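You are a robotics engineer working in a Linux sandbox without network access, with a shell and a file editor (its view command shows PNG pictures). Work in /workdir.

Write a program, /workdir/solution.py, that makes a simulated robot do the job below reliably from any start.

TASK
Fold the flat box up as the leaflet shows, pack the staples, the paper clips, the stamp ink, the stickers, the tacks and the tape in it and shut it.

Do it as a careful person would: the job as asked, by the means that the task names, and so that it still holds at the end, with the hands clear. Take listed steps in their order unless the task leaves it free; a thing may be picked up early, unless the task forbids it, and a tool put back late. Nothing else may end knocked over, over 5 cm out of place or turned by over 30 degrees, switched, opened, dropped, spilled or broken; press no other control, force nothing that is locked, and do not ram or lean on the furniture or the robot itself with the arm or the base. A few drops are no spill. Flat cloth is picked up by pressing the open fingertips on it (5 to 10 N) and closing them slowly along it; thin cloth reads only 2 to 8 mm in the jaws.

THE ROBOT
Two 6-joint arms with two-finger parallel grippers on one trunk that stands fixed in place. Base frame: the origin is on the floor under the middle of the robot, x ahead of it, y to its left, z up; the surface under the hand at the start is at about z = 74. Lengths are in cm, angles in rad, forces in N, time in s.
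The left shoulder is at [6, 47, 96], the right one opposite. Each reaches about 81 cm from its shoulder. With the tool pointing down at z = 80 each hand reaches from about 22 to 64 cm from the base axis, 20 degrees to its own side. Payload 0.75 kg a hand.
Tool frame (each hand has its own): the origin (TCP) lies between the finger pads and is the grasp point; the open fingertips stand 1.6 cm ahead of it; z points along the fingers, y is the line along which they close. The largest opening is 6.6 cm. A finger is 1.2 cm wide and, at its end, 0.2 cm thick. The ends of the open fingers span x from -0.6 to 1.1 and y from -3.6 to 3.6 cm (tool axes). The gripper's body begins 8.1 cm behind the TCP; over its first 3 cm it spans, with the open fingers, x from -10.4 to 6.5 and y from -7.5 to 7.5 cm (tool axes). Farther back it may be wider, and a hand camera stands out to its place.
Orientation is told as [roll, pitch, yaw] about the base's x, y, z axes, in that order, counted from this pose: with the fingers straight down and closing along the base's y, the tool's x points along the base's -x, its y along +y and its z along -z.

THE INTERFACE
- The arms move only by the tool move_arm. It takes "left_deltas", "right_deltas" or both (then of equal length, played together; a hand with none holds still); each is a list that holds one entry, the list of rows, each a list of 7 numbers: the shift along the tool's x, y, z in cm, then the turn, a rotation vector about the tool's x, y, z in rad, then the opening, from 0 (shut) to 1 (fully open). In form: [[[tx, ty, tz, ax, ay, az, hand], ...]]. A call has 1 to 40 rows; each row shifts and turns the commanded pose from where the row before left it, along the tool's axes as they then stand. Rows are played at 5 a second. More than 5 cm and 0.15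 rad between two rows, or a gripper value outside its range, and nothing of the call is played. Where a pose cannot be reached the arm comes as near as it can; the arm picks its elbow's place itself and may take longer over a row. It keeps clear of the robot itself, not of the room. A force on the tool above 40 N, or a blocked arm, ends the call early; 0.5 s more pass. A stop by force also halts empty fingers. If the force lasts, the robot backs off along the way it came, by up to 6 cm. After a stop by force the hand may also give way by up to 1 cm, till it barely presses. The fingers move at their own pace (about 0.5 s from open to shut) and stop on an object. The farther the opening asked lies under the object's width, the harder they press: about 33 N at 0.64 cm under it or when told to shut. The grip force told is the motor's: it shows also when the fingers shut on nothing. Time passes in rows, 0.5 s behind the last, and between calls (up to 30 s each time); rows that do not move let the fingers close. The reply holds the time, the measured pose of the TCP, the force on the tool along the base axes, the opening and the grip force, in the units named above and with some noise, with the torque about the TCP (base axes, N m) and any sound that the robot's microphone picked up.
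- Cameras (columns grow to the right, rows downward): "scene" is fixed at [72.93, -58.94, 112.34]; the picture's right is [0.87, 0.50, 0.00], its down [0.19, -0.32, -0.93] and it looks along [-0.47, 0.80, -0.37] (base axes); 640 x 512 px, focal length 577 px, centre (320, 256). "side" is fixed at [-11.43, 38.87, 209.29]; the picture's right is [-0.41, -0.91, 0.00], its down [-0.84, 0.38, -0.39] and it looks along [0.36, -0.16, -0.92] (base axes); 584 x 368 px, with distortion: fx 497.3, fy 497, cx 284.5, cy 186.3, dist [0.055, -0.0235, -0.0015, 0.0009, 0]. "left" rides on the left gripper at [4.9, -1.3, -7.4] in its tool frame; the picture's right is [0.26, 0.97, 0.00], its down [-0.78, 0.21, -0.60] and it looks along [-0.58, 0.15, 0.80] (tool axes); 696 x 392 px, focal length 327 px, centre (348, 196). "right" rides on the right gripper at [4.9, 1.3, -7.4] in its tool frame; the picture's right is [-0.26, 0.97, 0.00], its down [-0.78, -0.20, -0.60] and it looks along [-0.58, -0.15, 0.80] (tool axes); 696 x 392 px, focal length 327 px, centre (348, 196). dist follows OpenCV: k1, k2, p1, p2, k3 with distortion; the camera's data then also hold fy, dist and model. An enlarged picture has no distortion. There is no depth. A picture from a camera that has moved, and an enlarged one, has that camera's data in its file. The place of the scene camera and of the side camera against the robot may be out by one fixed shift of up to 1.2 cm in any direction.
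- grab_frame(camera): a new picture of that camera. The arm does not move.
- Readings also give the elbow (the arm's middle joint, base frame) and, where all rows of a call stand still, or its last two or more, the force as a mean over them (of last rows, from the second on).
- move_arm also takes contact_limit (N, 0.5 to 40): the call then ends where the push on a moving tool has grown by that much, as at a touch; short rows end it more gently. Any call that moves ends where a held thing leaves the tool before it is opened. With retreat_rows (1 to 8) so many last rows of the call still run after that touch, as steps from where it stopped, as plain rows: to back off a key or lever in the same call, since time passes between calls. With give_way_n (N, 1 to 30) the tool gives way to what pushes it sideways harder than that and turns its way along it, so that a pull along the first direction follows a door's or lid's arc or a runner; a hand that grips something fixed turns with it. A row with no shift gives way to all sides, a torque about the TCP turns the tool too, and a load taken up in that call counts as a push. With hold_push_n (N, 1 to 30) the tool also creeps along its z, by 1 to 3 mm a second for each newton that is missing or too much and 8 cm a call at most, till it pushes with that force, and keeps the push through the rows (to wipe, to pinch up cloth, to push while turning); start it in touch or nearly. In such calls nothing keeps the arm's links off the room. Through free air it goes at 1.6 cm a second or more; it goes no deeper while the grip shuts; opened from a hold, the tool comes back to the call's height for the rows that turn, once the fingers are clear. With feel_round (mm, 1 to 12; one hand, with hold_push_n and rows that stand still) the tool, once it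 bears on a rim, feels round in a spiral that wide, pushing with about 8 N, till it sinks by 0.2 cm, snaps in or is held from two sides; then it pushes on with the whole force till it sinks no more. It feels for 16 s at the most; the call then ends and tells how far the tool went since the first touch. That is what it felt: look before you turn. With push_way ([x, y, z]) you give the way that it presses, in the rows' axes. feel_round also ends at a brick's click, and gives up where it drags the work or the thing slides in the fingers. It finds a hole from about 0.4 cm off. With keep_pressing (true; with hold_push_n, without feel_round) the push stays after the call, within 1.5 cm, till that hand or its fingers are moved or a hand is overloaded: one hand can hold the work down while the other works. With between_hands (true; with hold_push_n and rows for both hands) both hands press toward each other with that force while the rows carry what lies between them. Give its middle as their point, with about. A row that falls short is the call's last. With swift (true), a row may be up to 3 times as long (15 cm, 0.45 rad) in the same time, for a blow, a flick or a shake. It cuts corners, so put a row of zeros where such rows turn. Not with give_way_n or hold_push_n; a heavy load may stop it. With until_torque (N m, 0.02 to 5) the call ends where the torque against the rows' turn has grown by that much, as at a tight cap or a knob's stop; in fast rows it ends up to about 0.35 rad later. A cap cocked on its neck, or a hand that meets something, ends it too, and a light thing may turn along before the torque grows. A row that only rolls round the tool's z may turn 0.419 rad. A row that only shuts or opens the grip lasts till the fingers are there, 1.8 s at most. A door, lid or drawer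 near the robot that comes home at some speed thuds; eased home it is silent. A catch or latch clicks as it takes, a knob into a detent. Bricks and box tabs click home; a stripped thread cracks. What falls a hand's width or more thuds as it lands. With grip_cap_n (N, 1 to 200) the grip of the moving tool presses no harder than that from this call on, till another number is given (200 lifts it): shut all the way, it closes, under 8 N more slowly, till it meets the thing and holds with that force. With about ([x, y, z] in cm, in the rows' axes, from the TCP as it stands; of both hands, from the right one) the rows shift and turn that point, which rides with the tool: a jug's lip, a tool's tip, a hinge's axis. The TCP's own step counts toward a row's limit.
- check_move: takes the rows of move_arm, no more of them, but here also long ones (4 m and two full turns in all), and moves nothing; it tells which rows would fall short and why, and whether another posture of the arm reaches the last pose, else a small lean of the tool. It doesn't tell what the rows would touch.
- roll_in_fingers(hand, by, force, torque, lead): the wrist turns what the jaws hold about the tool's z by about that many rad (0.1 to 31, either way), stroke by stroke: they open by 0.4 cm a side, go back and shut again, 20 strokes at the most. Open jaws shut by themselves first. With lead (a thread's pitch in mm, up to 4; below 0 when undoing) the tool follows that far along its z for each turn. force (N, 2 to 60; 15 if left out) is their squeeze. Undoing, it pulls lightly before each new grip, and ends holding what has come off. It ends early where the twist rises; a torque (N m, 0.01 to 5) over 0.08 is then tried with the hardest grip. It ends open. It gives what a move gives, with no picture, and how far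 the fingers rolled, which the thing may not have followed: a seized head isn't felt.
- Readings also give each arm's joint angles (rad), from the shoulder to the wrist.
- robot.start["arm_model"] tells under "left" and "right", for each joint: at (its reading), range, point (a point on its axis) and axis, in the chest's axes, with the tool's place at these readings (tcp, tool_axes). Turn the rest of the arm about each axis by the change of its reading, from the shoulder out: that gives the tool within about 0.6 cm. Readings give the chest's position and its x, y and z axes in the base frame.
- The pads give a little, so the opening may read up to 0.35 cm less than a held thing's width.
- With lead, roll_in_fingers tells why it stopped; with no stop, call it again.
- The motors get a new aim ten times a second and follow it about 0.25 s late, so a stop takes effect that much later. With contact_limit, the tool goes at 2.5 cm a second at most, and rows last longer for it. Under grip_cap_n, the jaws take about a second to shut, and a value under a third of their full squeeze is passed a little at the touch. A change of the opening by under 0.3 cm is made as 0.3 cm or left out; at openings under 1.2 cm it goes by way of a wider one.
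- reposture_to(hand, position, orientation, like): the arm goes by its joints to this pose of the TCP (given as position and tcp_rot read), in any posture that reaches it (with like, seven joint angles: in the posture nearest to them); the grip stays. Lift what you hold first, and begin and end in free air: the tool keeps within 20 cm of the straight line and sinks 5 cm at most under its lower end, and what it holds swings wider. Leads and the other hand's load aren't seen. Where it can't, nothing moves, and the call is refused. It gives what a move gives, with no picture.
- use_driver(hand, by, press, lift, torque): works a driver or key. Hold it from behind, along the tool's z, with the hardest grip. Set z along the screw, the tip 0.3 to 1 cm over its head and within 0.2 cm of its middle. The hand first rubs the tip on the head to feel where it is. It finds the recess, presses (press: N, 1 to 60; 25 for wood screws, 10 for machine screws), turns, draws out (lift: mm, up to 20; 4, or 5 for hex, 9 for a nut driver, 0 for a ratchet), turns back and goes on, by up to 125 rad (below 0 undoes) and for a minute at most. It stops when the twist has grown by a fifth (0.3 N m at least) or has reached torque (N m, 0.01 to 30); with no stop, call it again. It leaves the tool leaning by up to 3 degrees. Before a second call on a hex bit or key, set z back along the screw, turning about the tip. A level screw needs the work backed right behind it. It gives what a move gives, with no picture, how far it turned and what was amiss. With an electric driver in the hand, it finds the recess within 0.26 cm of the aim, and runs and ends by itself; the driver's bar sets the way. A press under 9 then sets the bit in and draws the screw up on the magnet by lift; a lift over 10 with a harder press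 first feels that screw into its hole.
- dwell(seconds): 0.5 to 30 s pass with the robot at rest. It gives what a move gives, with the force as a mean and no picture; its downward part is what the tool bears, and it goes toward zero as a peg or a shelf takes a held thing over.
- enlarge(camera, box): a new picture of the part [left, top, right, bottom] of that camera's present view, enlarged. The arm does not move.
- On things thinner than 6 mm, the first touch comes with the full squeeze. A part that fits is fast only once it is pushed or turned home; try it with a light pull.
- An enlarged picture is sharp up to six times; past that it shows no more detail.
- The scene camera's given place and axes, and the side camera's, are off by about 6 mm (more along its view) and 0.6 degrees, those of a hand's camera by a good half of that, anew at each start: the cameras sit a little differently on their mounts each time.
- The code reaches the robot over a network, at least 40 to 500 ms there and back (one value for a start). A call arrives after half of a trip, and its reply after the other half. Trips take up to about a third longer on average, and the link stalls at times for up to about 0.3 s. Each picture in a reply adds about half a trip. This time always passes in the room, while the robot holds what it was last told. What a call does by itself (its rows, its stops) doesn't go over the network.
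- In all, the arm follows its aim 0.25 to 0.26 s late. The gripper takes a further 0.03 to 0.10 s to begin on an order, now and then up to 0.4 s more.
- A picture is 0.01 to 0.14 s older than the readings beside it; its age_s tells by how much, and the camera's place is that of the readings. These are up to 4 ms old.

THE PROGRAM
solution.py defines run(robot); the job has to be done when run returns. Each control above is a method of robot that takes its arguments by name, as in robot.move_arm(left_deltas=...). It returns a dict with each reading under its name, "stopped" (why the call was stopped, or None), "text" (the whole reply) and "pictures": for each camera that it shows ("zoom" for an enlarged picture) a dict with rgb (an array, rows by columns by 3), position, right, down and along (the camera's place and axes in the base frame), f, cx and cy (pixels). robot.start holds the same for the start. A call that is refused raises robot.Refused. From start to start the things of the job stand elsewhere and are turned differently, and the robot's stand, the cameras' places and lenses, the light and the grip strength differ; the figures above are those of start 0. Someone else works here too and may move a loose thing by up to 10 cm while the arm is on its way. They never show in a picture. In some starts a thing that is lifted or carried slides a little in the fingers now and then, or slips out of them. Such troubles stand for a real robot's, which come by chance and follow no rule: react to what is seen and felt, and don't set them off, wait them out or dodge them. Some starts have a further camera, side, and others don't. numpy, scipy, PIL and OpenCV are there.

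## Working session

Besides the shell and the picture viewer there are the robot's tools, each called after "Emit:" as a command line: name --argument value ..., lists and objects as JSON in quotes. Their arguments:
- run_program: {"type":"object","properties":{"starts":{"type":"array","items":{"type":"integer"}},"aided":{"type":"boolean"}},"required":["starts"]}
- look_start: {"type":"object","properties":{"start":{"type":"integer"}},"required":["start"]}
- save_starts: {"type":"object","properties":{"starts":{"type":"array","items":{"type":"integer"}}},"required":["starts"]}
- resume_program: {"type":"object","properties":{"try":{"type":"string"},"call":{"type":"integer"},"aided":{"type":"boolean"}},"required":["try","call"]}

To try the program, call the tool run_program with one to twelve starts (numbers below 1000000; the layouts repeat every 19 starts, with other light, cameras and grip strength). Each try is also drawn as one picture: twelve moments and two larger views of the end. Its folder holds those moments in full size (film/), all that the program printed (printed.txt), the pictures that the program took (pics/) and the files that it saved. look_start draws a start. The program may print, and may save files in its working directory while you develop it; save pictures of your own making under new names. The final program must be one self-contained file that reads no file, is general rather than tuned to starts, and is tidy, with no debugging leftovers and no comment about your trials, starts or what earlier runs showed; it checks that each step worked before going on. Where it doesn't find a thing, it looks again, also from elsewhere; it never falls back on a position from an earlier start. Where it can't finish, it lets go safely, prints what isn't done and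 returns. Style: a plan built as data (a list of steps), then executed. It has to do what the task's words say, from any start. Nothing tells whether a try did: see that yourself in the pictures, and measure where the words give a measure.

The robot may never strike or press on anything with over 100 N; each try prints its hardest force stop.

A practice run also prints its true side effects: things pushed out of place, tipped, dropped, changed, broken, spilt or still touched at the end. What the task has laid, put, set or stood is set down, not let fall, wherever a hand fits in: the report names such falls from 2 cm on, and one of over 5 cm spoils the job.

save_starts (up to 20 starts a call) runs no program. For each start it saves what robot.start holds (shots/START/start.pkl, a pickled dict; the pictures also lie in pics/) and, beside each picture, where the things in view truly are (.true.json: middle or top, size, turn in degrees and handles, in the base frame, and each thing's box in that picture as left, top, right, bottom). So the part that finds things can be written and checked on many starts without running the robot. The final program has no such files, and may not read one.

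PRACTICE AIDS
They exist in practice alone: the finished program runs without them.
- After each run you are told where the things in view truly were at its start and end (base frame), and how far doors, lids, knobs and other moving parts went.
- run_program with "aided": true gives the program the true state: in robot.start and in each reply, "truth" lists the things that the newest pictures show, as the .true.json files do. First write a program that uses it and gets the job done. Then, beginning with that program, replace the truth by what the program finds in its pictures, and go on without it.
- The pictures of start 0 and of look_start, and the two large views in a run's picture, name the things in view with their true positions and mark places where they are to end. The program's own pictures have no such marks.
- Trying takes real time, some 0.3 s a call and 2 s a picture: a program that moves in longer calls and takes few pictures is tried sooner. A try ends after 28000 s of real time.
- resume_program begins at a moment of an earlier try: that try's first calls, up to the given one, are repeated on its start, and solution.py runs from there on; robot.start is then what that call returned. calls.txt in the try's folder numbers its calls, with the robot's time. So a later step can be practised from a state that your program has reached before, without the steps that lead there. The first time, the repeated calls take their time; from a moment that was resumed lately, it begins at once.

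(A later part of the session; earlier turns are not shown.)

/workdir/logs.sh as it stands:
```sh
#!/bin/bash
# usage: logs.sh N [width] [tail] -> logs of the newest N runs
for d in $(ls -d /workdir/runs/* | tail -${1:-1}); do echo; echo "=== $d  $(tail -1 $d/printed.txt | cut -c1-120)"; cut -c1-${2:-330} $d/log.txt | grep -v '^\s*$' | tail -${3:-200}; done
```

```bash
cd /workdir && ls runs | tail -40 | tr '\n' ' '; echo; ls runs/094_*; for n in 090 091 092 093 094 095; do echo "== $n"; ./logs.sh $n 260 14; done 2>&1 | cut -c1-260 | head -150
```

```text
075_start11 076_start11 077_start11 078_start11 079_start11 080_start11 081_start11 082_start11 083_start11 084_start11 085_start11 086_start11 087_start14 087_start17 087_start7 087_start9 088_start13 089_start11 089_start14 090_start11 090_start13 090_start14 091_start11 091_start14 092_start11 093_start11 094_start11 095_start11 095_start13 095_start14 096_start13 097_start13 098_start13 099_start11 099_start14 099_start2 099_start6 100_start14 101_start11 102_start11 
calls.txt
film
film.png
log.txt
pics
printed.txt
solution.py
states.pkl
== 090

=== /workdir/runs/025_start11  
#92 drag t=199 l tip=[11.42 23.1   0.48] miss=[0.2 0.1 0.1] F=[3 1 2] o=5.48/2 box=36.6,24.7,3,0 
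#93 press t=200 l tip=[11.41 23.1   0.26] miss=[0.2 0.1 0.1] F=[ 8 -1 12] o=5.51/1 box=36.6,24.7,3,0 
#94 tilt t=209 l tip=[ 7.51 22.77  0.43] miss=[-1.7 -0.3 -1.1] F=[-1  0  7] o=0.00/2 box=34.6,24.4,2,0 RW=11
#96 done t=212 l tip=[ 9.49 22.89 10.53] miss=[ 0.2 -0.1  0.2] F=[ 0  0 -1] o=6.59/0 box=34.4,24.3,3,0 
== lid flap {'rate': 0.28}
#100 drag t=221 l tip=[-0.15 32.43  0.43] miss=[-0.2  0.5  0.1] F=[-2  4  6] o=5.44/1 box=34.4,24.3,3,0 
#101 press t=222 l tip=[-0.14 32.33  0.18] miss=[-0.2  0.1  0. ] F=[ 2  2 18] o=5.40/0 box=34.4,24.3,3,0 
#102 tilt t=230 l tip=[-0.63 29.61  0.56] miss=[-0.6 -0.7 -0.9] F=[0 0 1] o=0.00/21 box=35.2,23.7,5,0 FLAP=1
#104 done t=234 l tip=[ 0.01 30.41 10.28] miss=[ 0. -0. -0.] F=[ 0 -1 -2] o=6.59/0 box=35.7,22.5,5,0 
== inner wall {'rate': 0.28, 'inside': 0.7}
#109 drag t=244 l tip=[ -0.4  -16.77   0.28] miss=[-0.4 -0.2 -0.1] F=[ 2 -6  2] o=5.85/1 box=35.7,22.6,5,0 
#110 press t=245 l tip=[ -0.37 -16.69   0.13] miss=[-0.4 -0.2 -0. ] F=[ 4 -7 16] o=5.81/1 box=35.7,22.7,5,0 
#111 tilt t=252 l tip=[ -0.97 -14.7    1.6 ] miss=[-0.9 -0.2 -0. ] F=[ 1 -7 17] o=5.33/13 box=35.8,24.5,2,0 IW=18 WT=13
#113 done t=256 l tip=[ -0.33 -14.47  10.26] miss=[-0.3  0.1 -0. ] F=[-1  2  0] o=6.55/0 box=35.7,25.4,2,0 IW=2 WT=-0

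=== /workdir/runs/026_start11  
#89 drag t=194 l tip=[11.31 23.08  0.49] miss=[0.1 0.1 0.2] F=[4 0 2] o=5.51/1 box=36.5,24.8,3,0 
#90 press t=195 l tip=[11.1  23.1   0.24] miss=[-0.   0.1  0.1] F=[ 9  1 17] o=5.55/2 box=36.4,24.8,3,0 
#91 tilt t=202 l tip=[ 8.48 22.91  1.52] miss=[-0.4 -0.1 -0.4] F=[ 8  1 19] o=3.77/0 box=34.7,24.6,3,0 RW=8
#93 done t=206 l tip=[ 9.14 22.94 10.33] miss=[-0.1 -0.1  0. ] F=[-2  0  0] o=6.55/0 box=34.6,24.5,4,0 
== lid flap {'rate': 0.145, 'lean': 37}
#96 drag t=213 l tip=[-0.05 32.65  0.41] miss=[-0.1  0.7  0.1] F=[-2  4  5] o=5.40/2 box=34.6,24.5,4,0 
#97 press t=214 l tip=[-0.1  32.67  0.22] miss=[-0.1  0.2  0.1] F=[ 4  3 14] o=5.37/0 box=34.6,24.5,4,0 
#98 tilt t=221 l tip=[-0.28 31.22  1.75] miss=[-0.3  0.9 -0.1] F=[ 0  9 21] o=4.29/7 box=35.4,23.8,5,0 FLAP=41
#100 done t=225 l tip=[ 0.17 30.91 10.37] miss=[0.1 0.3 0.1] F=[ 1  0 -2] o=6.59/0 box=35.7,23.1,5,0 FLAP=15
== inner wall {'rate': 0.145, 'lean': 45, 'inside': 0.7}
#104 drag t=234 l tip=[ -0.38 -16.7    0.27] miss=[-0.4 -0.1 -0.1] F=[ 2 -5  2] o=5.81/1 box=35.7,23.2,5,0 
#105 press t=235 l tip=[ -0.35 -16.67   0.14] miss=[-0.3 -0.2 -0. ] F=[ 5 -7 16] o=5.85/1 box=35.7,23.3,5,0 
#106 tilt t=243 l tip=[ -0.97 -14.49   2.16] miss=[-0.9 -0.5 -0.1] F=[ 3 -8 22] o=4.81/13 box=36.1,25.1,1,0 IW=41 WT=7
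#108 done t=247 l tip=[ -0.26 -14.69  10.33] miss=[-0.2 -0.2  0. ] F=[-2  2  1] o=6.59/0 box=36.2,25.7,4,0 IW=16 WT=1

=== /workdir/runs/027_start11  
#151 over t=349 l tip=[ 8.99 22.94  3.49] miss=[0. 0. 0.] F=[2 1 0] o=0.37/12 box=29.6,25.1,9,1 RW=101 LBE=6 >>left hand out of reach, approached as far as the arm can: row 1 (row 1: the arm can't take that pose from this posture; short by 0.5 cm and 0.07 rad)
#153 == bend right lid wing True t=353 l tip=[ 9.06 22.64  8.72] miss=[ 0.3 -0.3  0.3] F=[ 0 -1 -1] o=2.96/0 box=31.4,23.8,20,0 RW=52 LBE=9
#158 press t=360 l tip=[ 0.15 33.09  7.68] miss=[0. 0. 0.] F=[0 0 0] o=5.77/0 box=31.4,23.8,20,0  >>left hand out of reach, approached as far as the arm can: row 1 (row 1: the arm would meet the robot's body; short by 3.3 cm and 0.035 rad)
#159 tilt t=362 l tip=[ 0.02 33.05  7.57] miss=[0. 0. 0.] F=[1 1 0] o=3.48/0 box=31.4,23.8,20,0  >>left hand out of reach, approached as far as the arm can: row 1 (row 1: the arm would meet the robot's body; short by 4.8 cm and 0.035 rad)
#161 == prise lid flap False t=364 l tip=[-0.02 32.99  7.41] miss=[0. 0. 0.] F=[0 0 0] o=6.59/0 box=31.4,23.8,20,0  >>left hand out of reach, approached as far as the arm can: row 1 (row 1: the arm would meet the robot's body; short by 1.2 cm and 0.122 rad)
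#167 press t=370 l tip=[ 0.15 33.1   6.92] miss=[0. 0. 0.] F=[1 1 0] o=5.77/0 box=31.4,23.8,20,0  >>left hand out of reach, approached as far as the arm can: row 1 (row 1: the arm would meet the robot's body; short by 3.4 cm and 0.035 rad)
#168 tilt t=371 l tip=[ 0.11 33.05  6.92] miss=[0. 0. 0.] F=[-1  2  0] o=3.63/0 box=31.4,23.8,20,0  >>left hand out of reach, approached as far as the arm can: row 1 (row 1: the arm would meet the robot's body; short by 4.5 cm and 0.035 rad)
#170 == prise lid flap False t=374 l tip=[ 0.15 33.08  6.9 ] miss=[0. 0. 0.] F=[0 0 1] o=6.59/0 box=31.4,23.8,20,0  >>left hand out of reach, approached as far as the arm can: row 1 (row 1: the arm would meet the robot's body; short by 1.0 cm and 0.105 rad)
#176 press t=381 l tip=[ 0.2  33.02  7.03] miss=[0. 0. 0.] F=[ 0 -1  0] o=5.70/0 box=31.4,23.8,20,0  >>left hand out of reach, approached as far as the arm can: row 1 (row 1: the arm would meet the robot's body; short by 3.4 cm and 0.035 rad)
#177 tilt t=382 l tip=[ 0.07 32.99  6.88] miss=[0. 0. 0.] F=[-1  0  0] o=3.40/0 box=31.4,23.8,20,0  >>left hand out of reach, approached as far as the arm can: row 1 (row 1: the arm would meet the robot's body; short by 4.4 cm and 0.035 rad)
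#179 == prise lid flap False t=385 l tip=[ 0.11 33.06  6.87] miss=[0. 0. 0.] F=[0 0 0] o=6.59/0 box=31.4,23.8,20,0  >>left hand out of reach, approached as far as the arm can: row 1 (row 1: the arm would meet the robot's body; short by 0.9 cm and 0.105 rad)
#185 press t=391 l tip=[ 0.13 33.06  6.83] miss=[0. 0. 0.] F=[ 0 -1  1] o=5.77/0 box=31.4,23.8,20,0  >>left hand out of reach, approached as far as the arm can: row 1 (row 1: the arm would meet the robot's body; short by 3.4 cm and 0.035 rad)
#186 tilt t=392 l tip=[ 0.12 33.09  6.83] miss=[0. 0. 0.] F=[ 0 -1  0] o=4.70/0 box=31.4,23.8,20,0  >>left hand out of reach, approached as far as the arm can: row 1 (row 1: the arm would meet the robot's body; short by 4.3 cm and 0.035 rad)
#188 == prise lid flap False t=394 l tip=[ 0.07 33.08  6.79] miss=[0. 0. 0.] F=[1 0 1] o=6.59/0 box=31.4,23.8,20,0  >>left hand out of reach, approached as far as the arm can: row 1 (row 1: the arm would meet the robot's body; short by 1.0 cm and 0.105 rad)

=== /workdir/runs/028_start11  
#148 back t=344 l tip=[ 7.96 22.61  0.7 ] miss=[0. 0. 0.] F=[ 2  1 17] o=1.18/0 box=36.0,27.9,1,0  >>left hand out of reach, approached as far as the arm can: row 1 (row 1: the arm can't take that pose from this posture; short by 1.3 cm and 0.105 rad)
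#151 press t=351 l tip=[ 9.79 22.77  0.25] miss=[-0.3 -0.2  0.1] F=[15  0 30] o=5.22/0 box=35.3,27.6,3,0 
#152 tilt t=353 l tip=[ 8.89 22.78  0.33] miss=[0. 0. 0.] F=[-1 -1  4] o=3.44/1 box=35.3,27.6,3,0  >>stops so far: 1, the hardest at 42 N >>stopped in row 1 (left hand): the force on the tool passed its limit at 42 N (the readings are from after the stop); the
#153 back t=355 l tip=[ 7.74 22.59  1.04] miss=[0. 0. 0.] F=[3 0 4] o=2.81/0 box=34.3,27.1,5,0 RS=71 >>left hand out of reach, approached as far as the arm can: row 5 (row 5: the arm can't take that pose from this posture; short by 0.7 cm and 0.105 rad) >>stop
#156 press t=361 l tip=[10.4  23.11  0.32] miss=[-0.2  0.1  0.2] F=[9 1 8] o=5.59/3 box=34.1,27.1,6,0 RW=5 >>stops so far: 1, the hardest at 42 N
#157 tilt t=366 l tip=[ 7.05 22.82  0.22] miss=[0. 0. 0.] F=[4 0 3] o=0.00/1 box=33.8,26.7,8,0  >>left hand out of reach, approached as far as the arm can: row 6 (row 6: the arm can't take that pose from this posture; short by 0.8 cm and 0.105 rad) >>stops so 
#158 back t=368 l tip=[ 7.25 22.78  0.49] miss=[0. 0. 0.] F=[5 0 4] o=1.18/0 box=33.6,26.5,9,0 RW=6 >>left hand out of reach, approached as far as the arm can: row 1 (row 1: the arm can't take that pose from this posture; short by 1.1 cm and 0.105 rad) >>stops
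#161 press t=374 l tip=[10.7  22.68  0.27] miss=[ 0.  -0.3  0.1] F=[13  0 13] o=5.62/5 box=33.2,26.2,11,0  >>stops so far: 1, the hardest at 42 N
#162 tilt t=380 l tip=[ 7.21 22.53  0.2 ] miss=[0. 0. 0.] F=[6 0 6] o=0.00/26 box=33.2,26.2,11,0  >>left hand out of reach, approached as far as the arm can: row 6 (row 6: the arm can't take that pose from this posture; short by 0.8 cm and 0.105 rad) >>stops s
#163 back t=382 l tip=[ 7.48 22.59  0.52] miss=[0. 0. 0.] F=[8 1 8] o=1.15/0 box=33.2,26.2,11,0  >>left hand out of reach, approached as far as the arm can: row 1 (row 1: the arm can't take that pose from this posture; short by 1.2 cm and 0.122 rad) >>stops so
#166 press t=388 l tip=[10.38 22.88  0.19] miss=[-0.2 -0.1  0. ] F=[16  0 16] o=5.70/6 box=33.2,26.2,11,0  >>stops so far: 1, the hardest at 42 N
#167 tilt t=396 l tip=[ 6.9  22.65  0.21] miss=[0. 0. 0.] F=[ 7 -1  8] o=0.00/0 box=33.2,26.2,11,0  >>left hand out of reach, approached as far as the arm can: row 6 (row 6: the arm can't take that pose from this posture; short by 0.8 cm and 0.105 rad) >>stops
#168 back t=397 l tip=[ 7.09 22.66  0.5 ] miss=[0. 0. 0.] F=[8 1 9] o=1.15/0 box=33.2,26.2,11,0  >>left hand out of reach, approached as far as the arm can: row 1 (row 1: the arm can't take that pose from this posture; short by 1.1 cm and 0.122 rad) >>stops so
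#170 == fold_up right lid wing False t=402 l tip=[10.75 22.82  7.37] miss=[-1.5 -0.2 -1.1] F=[0 0 0] o=6.55/0 box=33.2,26.1,11,0  >>stops so far: 1, the hardest at 42 N

=== /workdir/runs/029_start11  <run_path>.Trouble: the left hand cannot reach [39. 49. 74.]
#151 press t=352 l tip=[ 0.03 31.95  0.29] miss=[0.  0.1 0.1] F=[ 4  4 15] o=5.37/0 box=38.5,24.0,0,0 FLAP=11 >>stops so far: 1, the hardest at 46 N
#152 tilt t=359 l tip=[-0.09 30.27  2.18] miss=[-0.1  0.9  0.2] F=[-2  8 29] o=3.89/12 box=39.1,24.0,1,0 FLAP=55 >>stops so far: 1, the hardest at 46 N
#153 back t=361 l tip=[ 0.11 32.03  0.66] miss=[ 0.1 -0.9  0.1] F=[-3 -4 16] o=6.59/0 box=38.3,23.9,-1,0 FLAP=24 >>stops so far: 1, the hardest at 46 N
#156 press t=366 l tip=[ 0.09 32.13  0.28] miss=[0.1 0.2 0.1] F=[ 4  4 14] o=5.33/0 box=38.3,24.1,-1,0 FLAP=8 >>stops so far: 1, the hardest at 46 N
#157 tilt t=374 l tip=[ 0.07 30.45  2.2 ] miss=[0.1 1.  0.3] F=[-1  9 27] o=3.85/13 box=38.5,24.1,0,0 FLAP=52 >>stops so far: 1, the hardest at 46 N
#158 back t=375 l tip=[-0.06 30.95  2.91] miss=[0. 0. 0.] F=[-1  0  0] o=6.10/0 box=38.5,24.2,0,0 FLAP=22 >>stops so far: 2, the hardest at 46 N >>stopped in row 2 (left hand): the force on the tool passed its limit at 45 N (the readings are from after the sto
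#161 press t=383 l tip=[ 0.15 32.16  0.25] miss=[0.1 0.2 0.1] F=[ 6  4 16] o=5.33/0 box=38.5,23.9,-1,0 FLAP=2 >>stops so far: 2, the hardest at 46 N
#162 tilt t=390 l tip=[-0.69 28.97  0.54] miss=[-0.7 -0.5 -1.4] F=[0 2 3] o=0.00/0 box=38.2,23.5,0,0 FLAP=6 >>stops so far: 2, the hardest at 46 N
#163 back t=392 l tip=[-0.65 30.85  2.79] miss=[0. 0. 0.] F=[-1  1  1] o=5.92/0 box=38.3,23.5,0,0 FLAP=0 >>stops so far: 3, the hardest at 46 N >>stopped in row 3 (left hand): the force on the tool passed its limit at 44 N (the readings are from after the stop
#166 press t=399 l tip=[ 0.05 31.98  0.27] miss=[0.  0.1 0.1] F=[ 5  3 13] o=5.37/0 box=38.4,23.1,0,0  >>stops so far: 3, the hardest at 46 N
#167 tilt t=406 l tip=[-0.89 28.88  0.57] miss=[-0.9 -0.5 -1.3] F=[-2  1  3] o=0.00/22 box=38.1,22.6,1,0 FLAP=3 >>stops so far: 3, the hardest at 46 N
#168 back t=409 l tip=[-0.16 32.06  0.6 ] miss=[-0.2 -0.9  0.1] F=[-7 -6 22] o=6.59/0 box=37.9,22.3,-1,0 FLAP=0 >>stops so far: 3, the hardest at 46 N
#170 == flap False t=412 l tip=[ 0.18 32.93  8.74] miss=[ 0.2 -0.1  0.3] F=[ 0  0 -2] o=6.59/0 box=38.1,22.9,-1,0 FLAP=10 >>stops so far: 3, the hardest at 46 N
#175 press t=419 l tip=[-0.24 31.9   0.46] miss=[-0.2  0.3  0. ] F=[-2  1 29] o=6.59/0 box=38.1,22.8,-1,0  >>stops so far: 3, the hardest at 46 N

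=== /workdir/runs/030_start11  
#162 clamp t=379 l tip=[-0.46 26.06  0.53] miss=[-0.5 -0.3  0.1] F=[-7 -3 20] o=0.26/15 box=38.9,23.0,0,0 FLAP=134
#165 == flap True t=385 l tip=[ 0.14 31.07  9.84] miss=[ 0.1 -0.1 -0.2] F=[ 0  0 -2] o=4.48/0 box=39.3,27.3,-1,0 FLAP=74
#168 press t=390 l tip=[-0.52 28.01  0.44] miss=[-0.5  0.1  0. ] F=[-4  0 25] o=6.59/0 box=39.3,27.3,-1,0 FLAP=76
#169 over t=393 l tip=[-0.37 26.71  0.56] miss=[-0.4  0.4  0.2] F=[-6  4 22] o=3.40/3 box=39.3,27.4,-1,0 FLAP=172
#170 back t=396 l tip=[-0.21 28.12  0.56] miss=[-0.2  0.1  0.1] F=[-4  0 19] o=6.55/0 box=39.3,27.1,-1,0 FLAP=90
#172 == flap t=399 l tip=[-0.08 29.43  8.52] miss=[-0.1 -0.   0.1] F=[ 0 -1 -1] o=6.59/0 box=39.3,27.1,-1,0 
#177 ear t=413 l tip=[-8.1  -4.4   3.21] miss=[-0.1  0.1  0.2] F=[ 0 -3  1] o=0.18/33 box=39.2,27.8,0,0 LFE=149 LS=91 IW=85
#180 == ear True t=418 l tip=[-6.25 -8.73 10.36] miss=[-0.4  0.2 -0.1] F=[ 0  1 -1] o=3.00/0 box=39.2,27.6,1,0 LFE=77 LS=80
#184 ear t=432 l tip=[ 7.72 -4.55  3.26] miss=[-0.3 -0.   0.3] F=[-2  2  3] o=0.18/33 box=42.7,30.9,-21,0 RFE=128 RS=92
#187 == ear True t=438 l tip=[ 5.59 -9.06 10.65] miss=[-0.3 -0.2  0.2] F=[ 0  1 -1] o=3.00/0 box=42.7,31.0,-21,0 RFE=60 RS=72
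#191 ear t=452 l tip=[7.84 4.45 3.06] miss=[-0.2 -0.   0.1] F=[-2  1  0] o=0.18/33 box=43.0,29.7,-14,0 RBE=144 RS=89 LS=79
#194 == ear True t=457 l tip=[ 5.84  8.66 10.3 ] miss=[-0.1 -0.2 -0.1] F=[ 1  0 -2] o=3.00/0 box=42.9,29.6,-15,0 RBE=74 RS=72
#198 ear t=471 l tip=[-8.08  4.52  3.13] miss=[-0.1  0.   0.1] F=[ 2  1 -1] o=0.18/33 box=42.6,29.3,-15,0 LBE=149 LS=89
#201 == ear True t=477 l tip=[-5.94  8.79 10.41] miss=[-0.1 -0.1 -0. ] F=[ 0  0 -2] o=3.00/0 box=42.5,29.3,-16,0 LBE=77 LS=81

=== /workdir/runs/031_start11  KeyError: 'scene'
#221 press t=511 l tip=[ -0.38 -11.56   0.15] miss=[-0.4  0.1 -0. ] F=[ 3 -5 16] o=6.59/1 box=40.9,28.7,-24,0 
#222 tilt t=518 l tip=[ -0.48 -10.39   2.57] miss=[-1.1 -1.3  0.2] F=[ -1 -11  28] o=5.74/12 box=40.9,28.9,-25,0 FW=49 IW=99 WT=5 LFE=78 RFE=80 LS=78
#224 back t=522 l tip=[  0.48 -13.61   3.04] miss=[ 0.3 -0.4  0.6] F=[-1  2  1] o=6.59/0 box=42.3,31.7,-21,0 IW=78 WT=1 FW=16 LFE=77 RFE=74 RS=71 LBE=75
#227 press t=527 l tip=[-0.4  -9.87  0.15] miss=[-0.4  0.1 -0. ] F=[ 2 -3 11] o=6.55/0 box=42.5,32.3,-21,0 FW=2
#228 tilt t=535 l tip=[-0.86 -7.46  1.05] miss=[-0.6  0.6 -1.3] F=[ 0 -1  7] o=1.63/0 box=42.3,32.3,-22,1 IW=148 FW=0 WT=7 LFE=79 RFE=78
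#230 back t=538 l tip=[  0.41 -11.19   3.16] miss=[ 0.2 -0.4  0.8] F=[-2  2  1] o=6.55/0 box=43.2,33.1,-20,0 IW=87 WT=2 FW=12 LFE=77 RFE=74 RS=70
#233 press t=544 l tip=[-0.42 -6.88  0.14] miss=[-0.4  0.  -0. ] F=[ 4 -4 11] o=6.55/0 box=43.2,33.1,-20,0 
#234 tilt t=548 l tip=[-0.6  -5.48  2.44] miss=[-0.8 -0.4  0.1] F=[-6 -3 26] o=5.33/12 box=43.2,33.1,-20,0 FW=67 WT=3 LFE=82 RFE=84 LS=75 RS=68
#236 back t=552 l tip=[ 0.44 -8.31  3.15] miss=[ 0.3 -0.4  0.8] F=[-1  2  1] o=6.36/0 box=43.7,32.4,-19,0 WT=2 IW=74 FW=47 LFE=77 RFE=74 LS=70
#239 press t=557 l tip=[-0.63 -4.56  0.15] miss=[-0.7 -0.  -0. ] F=[ 1 -2 11] o=6.36/0 box=43.8,32.7,-19,0 
#240 tilt t=562 l tip=[-1.05 -2.86  1.47] miss=[-1.1 -0.1 -0.8] F=[-3 -3 14] o=2.44/12 box=44.1,34.0,-19,0 FW=110 WT=4 IW=62 LFE=151 LS=62 RFE=150 RS=62
#241 home t=563 l tip=[-0.87 -2.74  1.36] miss=[-0.8  0.2  0.4] F=[-13   6  30] o=2.37/24 box=44.2,34.0,-19,0 FW=113 IW=60 LFE=153 LS=58 RFE=152 RS=58
#242 eased t=567 l tip=[-0.11 -5.42  1.  ] miss=[-0.2 -0.1  0.1] F=[-1  0  0] o=6.59/0 box=44.7,34.3,-18,0 FW=60 WT=1 IW=70 LFE=86 RFE=86 LS=64 RS=56
#243 == front True t=569 l tip=[  0.25 -10.74  11.78] miss=[ 0.2 -0.1  0.8] F=[-1  0 -2] o=6.59/0 box=43.2,31.3,-19,0 WT=-1 FW=46

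=== /workdir/runs/032_start11  
#226 == front False t=526 l tip=[ -0.14 -10.22  10.62] miss=[ 0.2 -0.4  0.7] F=[ 0 -1 -1] o=6.55/0 box=39.3,28.6,-16,0 FW=35 LFE=77 RFE=65
#231 press t=536 l tip=[ -0.26 -10.11   0.15] miss=[-0.2  0.1 -0. ] F=[ 2  0 18] o=6.51/0 box=39.3,28.6,-16,0 
#232 tilt 2.00 5.01 t=539 l tip=[-0.38 -8.66  2.13] miss=[-0.5 -0.4 -0.2] F=[ 2 -6 26] o=4.85/0 box=39.2,28.5,-16,0 FW=96 IW=69 LFE=113 RFE=115 LS=74 RS=68
#233 back t=541 l tip=[ -0.21 -10.4    0.39] miss=[-0.2 -0.  -0. ] F=[-3  4 16] o=6.59/0 box=39.2,28.5,-16,0 FW=46 LFE=77 RFE=67
#234 == front True t=543 l tip=[ -0.12 -10.56   9.59] miss=[-0.2 -0.2  0.1] F=[-1  0 -2] o=6.59/0 box=39.2,28.5,-16,0 
#240 over t=548 l tip=[  0.1  -13.79   9.  ] miss=[0.1 0.1 0. ] F=[-2  2  0] o=5.59/0 box=39.2,28.5,-16,0 
#241 roll t=550 l tip=[  0.05 -12.17   7.78] miss=[-0.1 -0.3  0.1] F=[ 0 -2  1] o=5.59/0 box=39.2,28.6,-16,0 IW=91
#242 roll t=552 l tip=[ 0.18 -8.74  6.92] miss=[ 0.1 -0.3  0.8] F=[-2  0 10] o=5.62/1 box=39.3,28.6,-16,0 IW=96 FW=72 RFE=106 LFE=98 RS=70
#243 roll t=554 l tip=[ 0.51 -6.78  5.5 ] miss=[0.6 0.2 0.5] F=[-1  2 17] o=5.66/2 box=39.5,28.2,-16,0 FW=93 RFE=145 LFE=133 RS=86 LS=85
#244 roll t=555 l tip=[ 0.5  -6.78  5.41] miss=[ 0.5 -0.   1.3] F=[-6  5 31] o=5.66/2 box=39.5,28.2,-16,0 IW=94 WT=3
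#245 shut t=557 l tip=[ 0.75 -6.78  5.54] miss=[0. 0. 0.] F=[-1  0  3] o=4.85/4 box=39.7,27.8,-16,0 FW=91 LFE=97 RFE=143 LS=82 >>stopped in row 3 (left hand): the force on the tool passed its limit at 45 N (the readings are from after the stop); the commanded 
#246 shut t=559 l tip=[ 1.01 -7.23  5.76] miss=[0. 0. 0.] F=[ 0 -2  3] o=3.44/4 box=40.0,28.1,-15,0 WT=4 LFE=93 LS=81 >>stopped in row 6 (left hand): the force on the tool passed its limit at 46 N (the readings are from after the stop); the commanded pose is n
#247 shut t=561 l tip=[ 1.15 -7.6   6.12] miss=[0. 0. 0.] F=[-1  0  6] o=2.18/3 box=40.3,28.9,-15,0 IW=97 FW=82 RFE=116 LFE=88 RS=80 >>stopped in row 7 (left hand): the force on the tool passed its limit at 41 N (the readings are from after the stop); the comm
#248 shut t=564 l tip=[ 1.3  -9.73  5.6 ] miss=[ 0.4 -2.7  2.9] F=[-6 -6 28] o=0.00/25 box=40.5,29.2,-15,4 IW=103 FW=57 RFE=81 LFE=82

=== /workdir/runs/033_start11  
#179 back t=414 l tip=[7.7  0.09 2.99] miss=[0.1 0.1 0.1] F=[-1  1  1] o=6.59/0 box=35.8,27.5,-3,0 RS=72
#181 == flat t=416 l tip=[8.46 0.14 8.51] miss=[0.  0.1 0.1] F=[0 0 0] o=6.59/0 box=35.8,27.5,-3,0 
#187 press t=425 l tip=[-8.1   0.37  0.44] miss=[-0.7  0.4  0. ] F=[-4  2 21] o=6.51/0 box=36.0,27.5,-3,0 
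#188 over t=428 l tip=[-5.49  0.36  0.56] miss=[-0.5  0.4 -0.3] F=[ 2 -1 -1] o=5.44/0 box=38.0,27.5,-1,0 LS=83
#189 back t=430 l tip=[-7.97  0.33  2.87] miss=[-0.3  0.3 -0. ] F=[ 1 -1  0] o=6.59/0 box=38.0,27.5,-1,0 LS=80
#191 == flat t=432 l tip=[-8.91  0.15  8.36] miss=[-0.4  0.2 -0.1] F=[ 0  0 -2] o=6.59/0 box=38.0,27.5,-1,0 
#195 ear t=446 l tip=[ 7.93 -4.41  3.48] miss=[-0.5 -0.1 -0.1] F=[-2  1  2] o=0.18/33 box=37.9,28.4,-4,0 RFE=153 RS=90
#198 == ear True t=452 l tip=[ 5.34 -8.63  8.21] miss=[-0.5 -0.  -0.2] F=[-1  0 -1] o=3.00/0 box=37.7,28.4,-5,0 RFE=79 RS=72
#202 ear t=464 l tip=[-8.73 -4.2   3.71] miss=[-0.3  0.2  0.2] F=[ 2 -1 -1] o=0.18/33 box=37.3,29.5,-3,0 LFE=154 LS=91
#205 == ear True t=470 l tip=[-6.28 -8.56  8.41] miss=[-0.4  0.1 -0. ] F=[ 0  0 -1] o=3.00/0 box=37.3,29.2,-2,0 LFE=79 LS=80
#209 ear t=481 l tip=[8.09 4.26 3.53] miss=[-0.3 -0.  -0. ] F=[-2  3  2] o=0.18/33 box=37.5,28.4,2,0 RBE=152 RS=90
#212 == ear True t=487 l tip=[5.52 8.6  8.43] miss=[-0.3  0.  -0. ] F=[ 0  0 -1] o=3.00/0 box=37.4,28.3,3,0 RBE=78 RS=72
#216 ear t=498 l tip=[-8.73  4.44  3.59] miss=[-0.3  0.1  0. ] F=[ 1  0 -1] o=0.18/32 box=32.3,24.6,-24,0 LBE=129 LS=90
#219 == ear True t=504 l tip=[-6.24  8.74  8.35] miss=[-0.4  0.1 -0.1] F=[ 1  0 -2] o=3.00/0 box=32.4,24.4,-23,0 LBE=59 LS=81

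=== /workdir/runs/034_start11  
#178 press t=409 l tip=[7.79 0.53 0.49] miss=[-0.2  0.5  0.1] F=[ 3 -1 10] o=6.59/0 box=38.9,27.1,-1,0 RS=74 RBE=-1 WT=2 IW=85 LS=78
#179 pinned t=411 l tip=[7.2  0.51 1.63] miss=[-0.2  0.5  0.1] F=[ 4 -1 10] o=5.99/0 box=38.9,27.1,-1,0 RS=100
#180 pinned t=412 l tip=[6.93 0.62 1.55] miss=[-0.1  0.6  0.1] F=[ 2  0 10] o=5.14/0 box=38.5,27.2,-1,0 RS=105
```

```bash
cd /workdir && cat logs.sh; for n in 092 093 094; do echo "== $n"; tail -n 24 runs/${n}_start11/log.txt | cut -c1-170; tail -n 3 runs/${n}_start11/solution.py | cut -c1-200; done
```

```text
#!/bin/bash
# usage: logs.sh N [width] [tail] -> logs of the newest N runs
for d in $(ls -d /workdir/runs/* | tail -${1:-1}); do echo; echo "=== $d  $(tail -1 $d/printed.txt | cut -c1-120)"; cut -c1-${2:-330} $d/log.txt | grep -v '^\s*$' | tail -${3:-200}; done
== 092
 @311 [0.96 0.13][0.96 0.10]
#315 t=630 roll the front wall over the ears /0 box=38.6,28.5,-14 err=0.1,-0.1,0.3 FW=0(-0) IW=22(15) 
  slide [ 38.63  28.49 -14.08] -> [38.25 22.   -4.  ] margin -inf -> 1.9
[0.96 0.15][0.97 0.11]
#328 t=649 roll the front wall over the ears /0 box=38.4,21.8,-4 err=0.0,-0.1,0.1 FW=0(-0) IW=20(15) 
   rolled r tip=[-5.3 -7.2  4.4] F=[ 0  0 12] o=3.89 db=[-0.   0.1],0 LFE=88 WT=33 IW=71 FW=82 LBE=85 RBE=80 LS=82 
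   pinched l tip=[ 7.  -8.2  2.4] F=[-1  1  0] o=2.96 db=[-0.2 -0.9],8 RFE=90 FW=90 IW=128 RS=87 WT=24 LS=87 [0.85 0.41w][0.80 0.31w][0.80 0.14w]
#355 t=708 roll the front wall over the ears /1 box=38.7,18.4,-3 err=-0.2,-2.7,0.3 FW=80(52) IW=90(77)  @355 
#355 t=708 click the inner wall's tabs home /0 box=38.7,18.4,-3 err=-0.2,-2.7,0.3 FW=80(52) 
  !! TROUBLE the left hand missed the card
[0.84 0.94w][0.65 0.37w][0.72 0.27w][0.62 0.35w][0.77 0.34w][0.84 0.34w]
  !! TROUBLE the box is not seen clearly
[0.85 0.93w][0.77 0.21w][0.69 0.24w][0.86 0.48w][0.76 0.32w][0.71 0.58w]
  !! TROUBLE the box is not seen clearly
[0.82 0.26w][0.84 0.84w][0.67 0.18w][0.85 0.46w][0.68 0.31w][0.74 0.64w]
  !! TROUBLE the box is not seen clearly
[0.82 0.29w][0.81 0.56w][0.70 0.21w][0.87 0.35][0.67 0.29w][0.72 0.61w]
  !! TROUBLE the box is not seen clearly

FAILED click the inner wall's tabs home the box is not seen clearly
t 835.7
    log('t',job.rig.last['t']); return job
def run(robot):
    dev_run(robot,resume=("091_start11",311) if robot.start["t"]>1 else None)
== 093
 @311 [0.96 0.13][0.97 0.10]
#315 t=630 roll the front wall over the ears /0 box=38.7,28.4,-14 err=0.1,-0.1,0.3 FW=0(-0) IW=20(15) 
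  slide [ 38.67  28.45 -14.05] -> [38.25 22.   -4.  ] margin -inf -> 1.9
[0.96 0.15][0.97 0.12]
#328 t=648 roll the front wall over the ears /0 box=38.4,21.7,-4 err=0.1,-0.1,0.2 FW=0(-0) IW=20(15) 
   up r tip=[ -5.6 -11.6   6. ] F=[-2 -6  1] o=3.81 db=[0.  0.1],0 LFE=86 WT=16 IW=27 LBE=85 FW=64 RBE=80 LS=80 
   roll r tip=[-7.1 -8.4  6.4] F=[-1 -6  2] o=2.26 db=[0.  0.1],0 FW=87 
   roll r tip=[-7.1 -7.8  5.7] F=[-3 -7  8] o=3.11 db=[0.  0.1],0 LFE=101 WT=21 IW=31 FW=92 
   roll r tip=[-6.9 -7.6  4.8] F=[-4 -7 13] o=4.14 db=[0.  0.1],0 LFE=105 WT=43 IW=38 
   roll r tip=[-6.8 -7.2  4.5] F=[ -8 -14  21] o=4.48 db=[0.  0.1],0  
   roll r tip=[-6.7 -7.   4.5] F=[ -6 -10  23] o=4.29 db=[0.  0.2],0 WT=46 IW=42 
   down l tip=[ 7.  -7.7  5.3] F=[-13   9  31] o=6.59 db=[0.1 0.3],0 RFE=104 WT=28 IW=76 RS=84 
   3.0 l tip=[ 6.9 -8.   2.6] F=[-3  1  2] o=3.03 db=[ 0.2 -0.7],0 LFE=89 RFE=89 IW=96 FW=88 WT=53 LS=86 
   pinched l tip=[ 7.  -8.3  2.5] F=[0 1 2] o=0.81 db=[ 0.3 -0. ],0 IW=121 WT=59 RS=88 t 692.5
def run(robot):
    KEEP["stop"]=1
    dev_run(robot,resume=("091_start11",311) if robot.start["t"]>1 else None)
== 094
   pinched l tip=[ 8.6 -9.8  6.3] F=[-1  1 19] o=0.00 db=[ 1.4 -1.1],0 RFE=89 WT=42 IW=60 FW=88 LFE=126 [0.96 0.23][0.98 0.14]
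#389 t=772 roll the front wall over the ears /2 box=39.4,21.2,-7 err=-0.0,-0.0,0.1 FW=54(55) IW=70(68) 
   up r tip=[-6.1 -9.8  6.2] F=[-4 -6  7] o=3.74 db=[0.  0.1],0 LFE=87 IW=68 WT=33 FW=58 LS=81 
   roll r tip=[-6.1 -7.7  6.8] F=[ 0 -6  7] o=2.66 db=[0.  0.1],0 LFE=91 FW=83 
   roll r tip=[-6.2 -7.1  6.8] F=[-2 -4 12] o=3.03 db=[0.  0.1],0 FW=87 
   roll r tip=[-6.1 -6.5  7.1] F=[-3 -4 19] o=3.81 db=[0.  0.1],0 LFE=96 WT=36 
   roll r tip=[-6.1 -6.   7.2] F=[ -6 -11  27] o=4.40 db=[0.  0.1],0 WT=48 IW=53 FW=91 <<#402 stopped in row 2 (right hand): the force on the tool passed its limit at 44 
   roll r tip=[-6.2 -6.   7.2] F=[-2 -4  7] o=4.11 db=[0.1 0.2],0 LFE=102 LS=84 
   down l tip=[ 7.1 -7.8  4.5] F=[-8  4 23] o=6.59 db=[0.3 0.7],0 LFE=89 WT=28 IW=92 FW=88 RS=84 
   3.0 l tip=[ 7.7 -7.8  4. ] F=[-6  7 19] o=3.26 db=[1.2 0.1],0 IW=105 <<#408 stopped in row 5 (left hand): the held thing left the tool>> 
   pinched l tip=[ 7.5 -8.6  3.3] F=[-2  2  0] o=0.81 db=[ 0.4 -0.2],0 WT=59 IW=121 RS=88 LS=88 [0.96 0.29][0.98 0.18][0.98 0.13]
#424 t=838 roll the front wall over the ears /3 box=39.9,20.6,-7 err=0.0,-0.1,0.3 FW=56(55) IW=82(72) 
   up r tip=[-6.  -9.8  6.2] F=[-4 -6  8] o=3.85 db=[-0.  0.],0 IW=72 WT=33 FW=56 LS=81 
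   roll r tip=[-6.1 -7.6  6.7] F=[ 1 -2  4] o=2.66 db=[-0.  0.],0 LFE=95 IW=66 FW=84 
   roll r tip=[-6.3 -7.5  6.2] F=[-2 -5 10] o=3.15 db=[-0.  0.],0 LFE=89 
   roll r tip=[-6.3 -7.   6.4] F=[-4 -4 19] o=3.89 db=[-0.  0.],0 FW=89 
   roll r tip=[-6.3 -6.5  6.7] F=[ -8 -16  27] o=4.44 db=[-0.   0.1],0 LFE=102 WT=30 FW=92 
   roll r tip=[-6.4 -6.1  6.4] F=[-5 -6 29] o=4.00 db=[-0.   0.1],0 LFE=137 WT=26 IW=56 FW=98 LS=75 <<#441 stopped in row 3 (left hand): the force on the tool passed its 
   down l tip=[ 7.2 -7.9  6.1] F=[-2  0  5] o=6.59 db=[ 0.4 -0.1],0 RFE=133 WT=30 RS=80 LS=80 
   3.0 l tip=[ 8.4 -8.2  6.1] F=[-9 10 24] o=3.29 db=[ 1.9 -1.1],0 FW=95 IW=61 
   pinched l tip=[ 8.9 -9.5  6.3] F=[-2  0 21] o=0.00 db=[ 2.2 -1.2],0 RFE=121 WT=38 IW=54 LFE=130 [0.96 0.39][0.97 0.24][0.98 0.13]
#458 t=904 roll the front wall over the ears /4 box=41.5,20.9,-13 err=0.2,0.1,0.0 FW=57(57) IW=70(62) 
FAILED roll the front wall over the ears it did not come about
t 908.3
    log('t',job.rig.last['t']); return job
def run(robot):
    dev_run(robot,resume=("091_start11",311) if robot.start["t"]>1 else None)
```

```bash
cd /workdir && grep -v '^\s*$' runs/102_start11/log.txt | cut -c1-200 | tail -48
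```

```text
 @303 ..
#307 crease top of/0 42.9,37.4,-5 err=0.2,0.3,-0.2 FW=0(-0) WT=0(4) IW=21(20) 
  slide [42.9  37.39 -4.97] -> [38.25 23.   -3.  ] margin -inf -> 0.8
..
#320 crease top of/0 38.3,23.1,-3 err=0.1,0.4,0.2 FW=0(0) WT=0(4) IW=21(20) 
   pin -11.6,0.7 F=7,21 o=0.0 db=0.2,-0.9,0 WT=4 LFE=86 IW=20 RFE=85 LS=90 RS=91 LBE=84 
   i[-0.1 -0.1 -0.2] -21.2,1.0 F=-3,5 o=0.0 db=0.3,-1.0,0  <<#332 stopped in row 4 (right hand): the force on the tool passed its limit at 40 N >> 
  !! TROUBLE the right hand was stopped on its way
..
#346 crease top of/1 39.0,22.4,-2 FW=0(0) WT=14(5) IW=11(21) 
  slide [39.02 22.45 -2.36] -> [38.25 23.   -3.  ] margin -0.2 -> 0.8
..
#359 crease top of/1 37.6,22.8,-3 err=0.3,0.2,-0.1 FW=0(0) WT=9(5) IW=16(21) 
  slide [37.58 22.8  -3.12] -> [ 38.  22. -12.] margin 0.8 -> 2.2
..
#372 crease top of/1 37.1,21.8,-12 FW=0(-0) WT=4(5) IW=22(21) 
   pin -11.6,0.7 F=7,18 o=0.0 db=-0.0,-0.4,0 RS=88 
   i[-0.2  0.  -0. ] -21.3,0.7 F=-2,2 o=0.0 db=-0.0,-0.5,0  <<#382 stopped in row 4 (right hand): the force on the tool passed its limit at 40 N >> 
  !! TROUBLE the right hand was stopped on its way
..
#396 crease top of/2 37.4,21.4,-11 err=0.2,0.3,-0.5 FW=0(0) WT=0(5) IW=26(21) 
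   pin -11.6,0.6 F=7,18 o=0.0 db=0.0,-0.5,0  
   i[-0.2  0.  -0. ] -21.3,0.7 F=-2,2 o=0.0 db=0.1,-0.6,0  
   i[-0.6  0.4 -0. ] -17.0,0.7 F=-6,3 o=0.0 db=0.2,-0.6,0 IW=38 WT=13 
   i[-0.7  0.5  0.2] -16.3,0.7 F=-6,2 o=0.0 db=0.2,-0.6,0 IW=44 WT=16 
   i[-0.7  0.7  0.6] -16.1,1.0 F=-3,-4 o=0.0 db=0.2,-0.6,0  
   i[-0.6  0.9  1. ] -15.9,1.3 F=-4,-5 o=0.0 db=0.2,-0.6,0 IW=48 
   i[-0.4  1.3  1.7] -15.9,1.3 F=-7,-7 o=0.0 db=0.2,-0.6,0 WT=20 
   i[-0.6  1.   1.4] -14.4,2.8 F=-5,0 o=0.0 db=0.1,-0.5,0 IW=55 WT=51 
   i[-0.5  0.6  0.7] -13.8,3.4 F=-7,1 o=0.0 db=0.1,-0.5,0 WT=59 
   i[-0.3  0.4  0.3] -13.4,3.2 F=-6,3 o=0.0 db=0.1,-0.5,0 WT=66 
   i[-0.1  0.1 -0.1] -12.7,3.0 F=-5,4 o=0.0 db=0.1,-0.5,0 WT=77 
   i[-0.   0.1 -0.5] -12.3,2.9 F=-16,14 o=0.0 db=0.2,-0.4,0 WT=84 
   held -12.3,2.8 F=-16,13 o=0.0 db=0.3,-0.4,0 IW=52 
   back -18.8,5.9 F=3,-1 o=0.0 db=0.3,-0.4,0 WT=46 IW=29 .[0.87 0.24].
#426 crease top of/3 37.8,21.1,-11 FW=0(0) WT=63(46) IW=7(29)  @426 
#426 front wall/0 37.8,21.1,-11 FW=0(0) WT=63(46) IW=7(29) 
   under -15.7,3.1 F=-2,1 o=0.0  RBE=85 
   half -12.0,7.5 F=-3,1 o=0.0   
   up -4.2,6.7 F=-5,0 o=0.0   ...
#448 front wall/1 37.7,21.4,-11 err=0.1,0.3,-0.0 FW=0(0) WT=34(46) IW=41(29) 
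FAILED raise the front wall it did not come about
t 879.8
```

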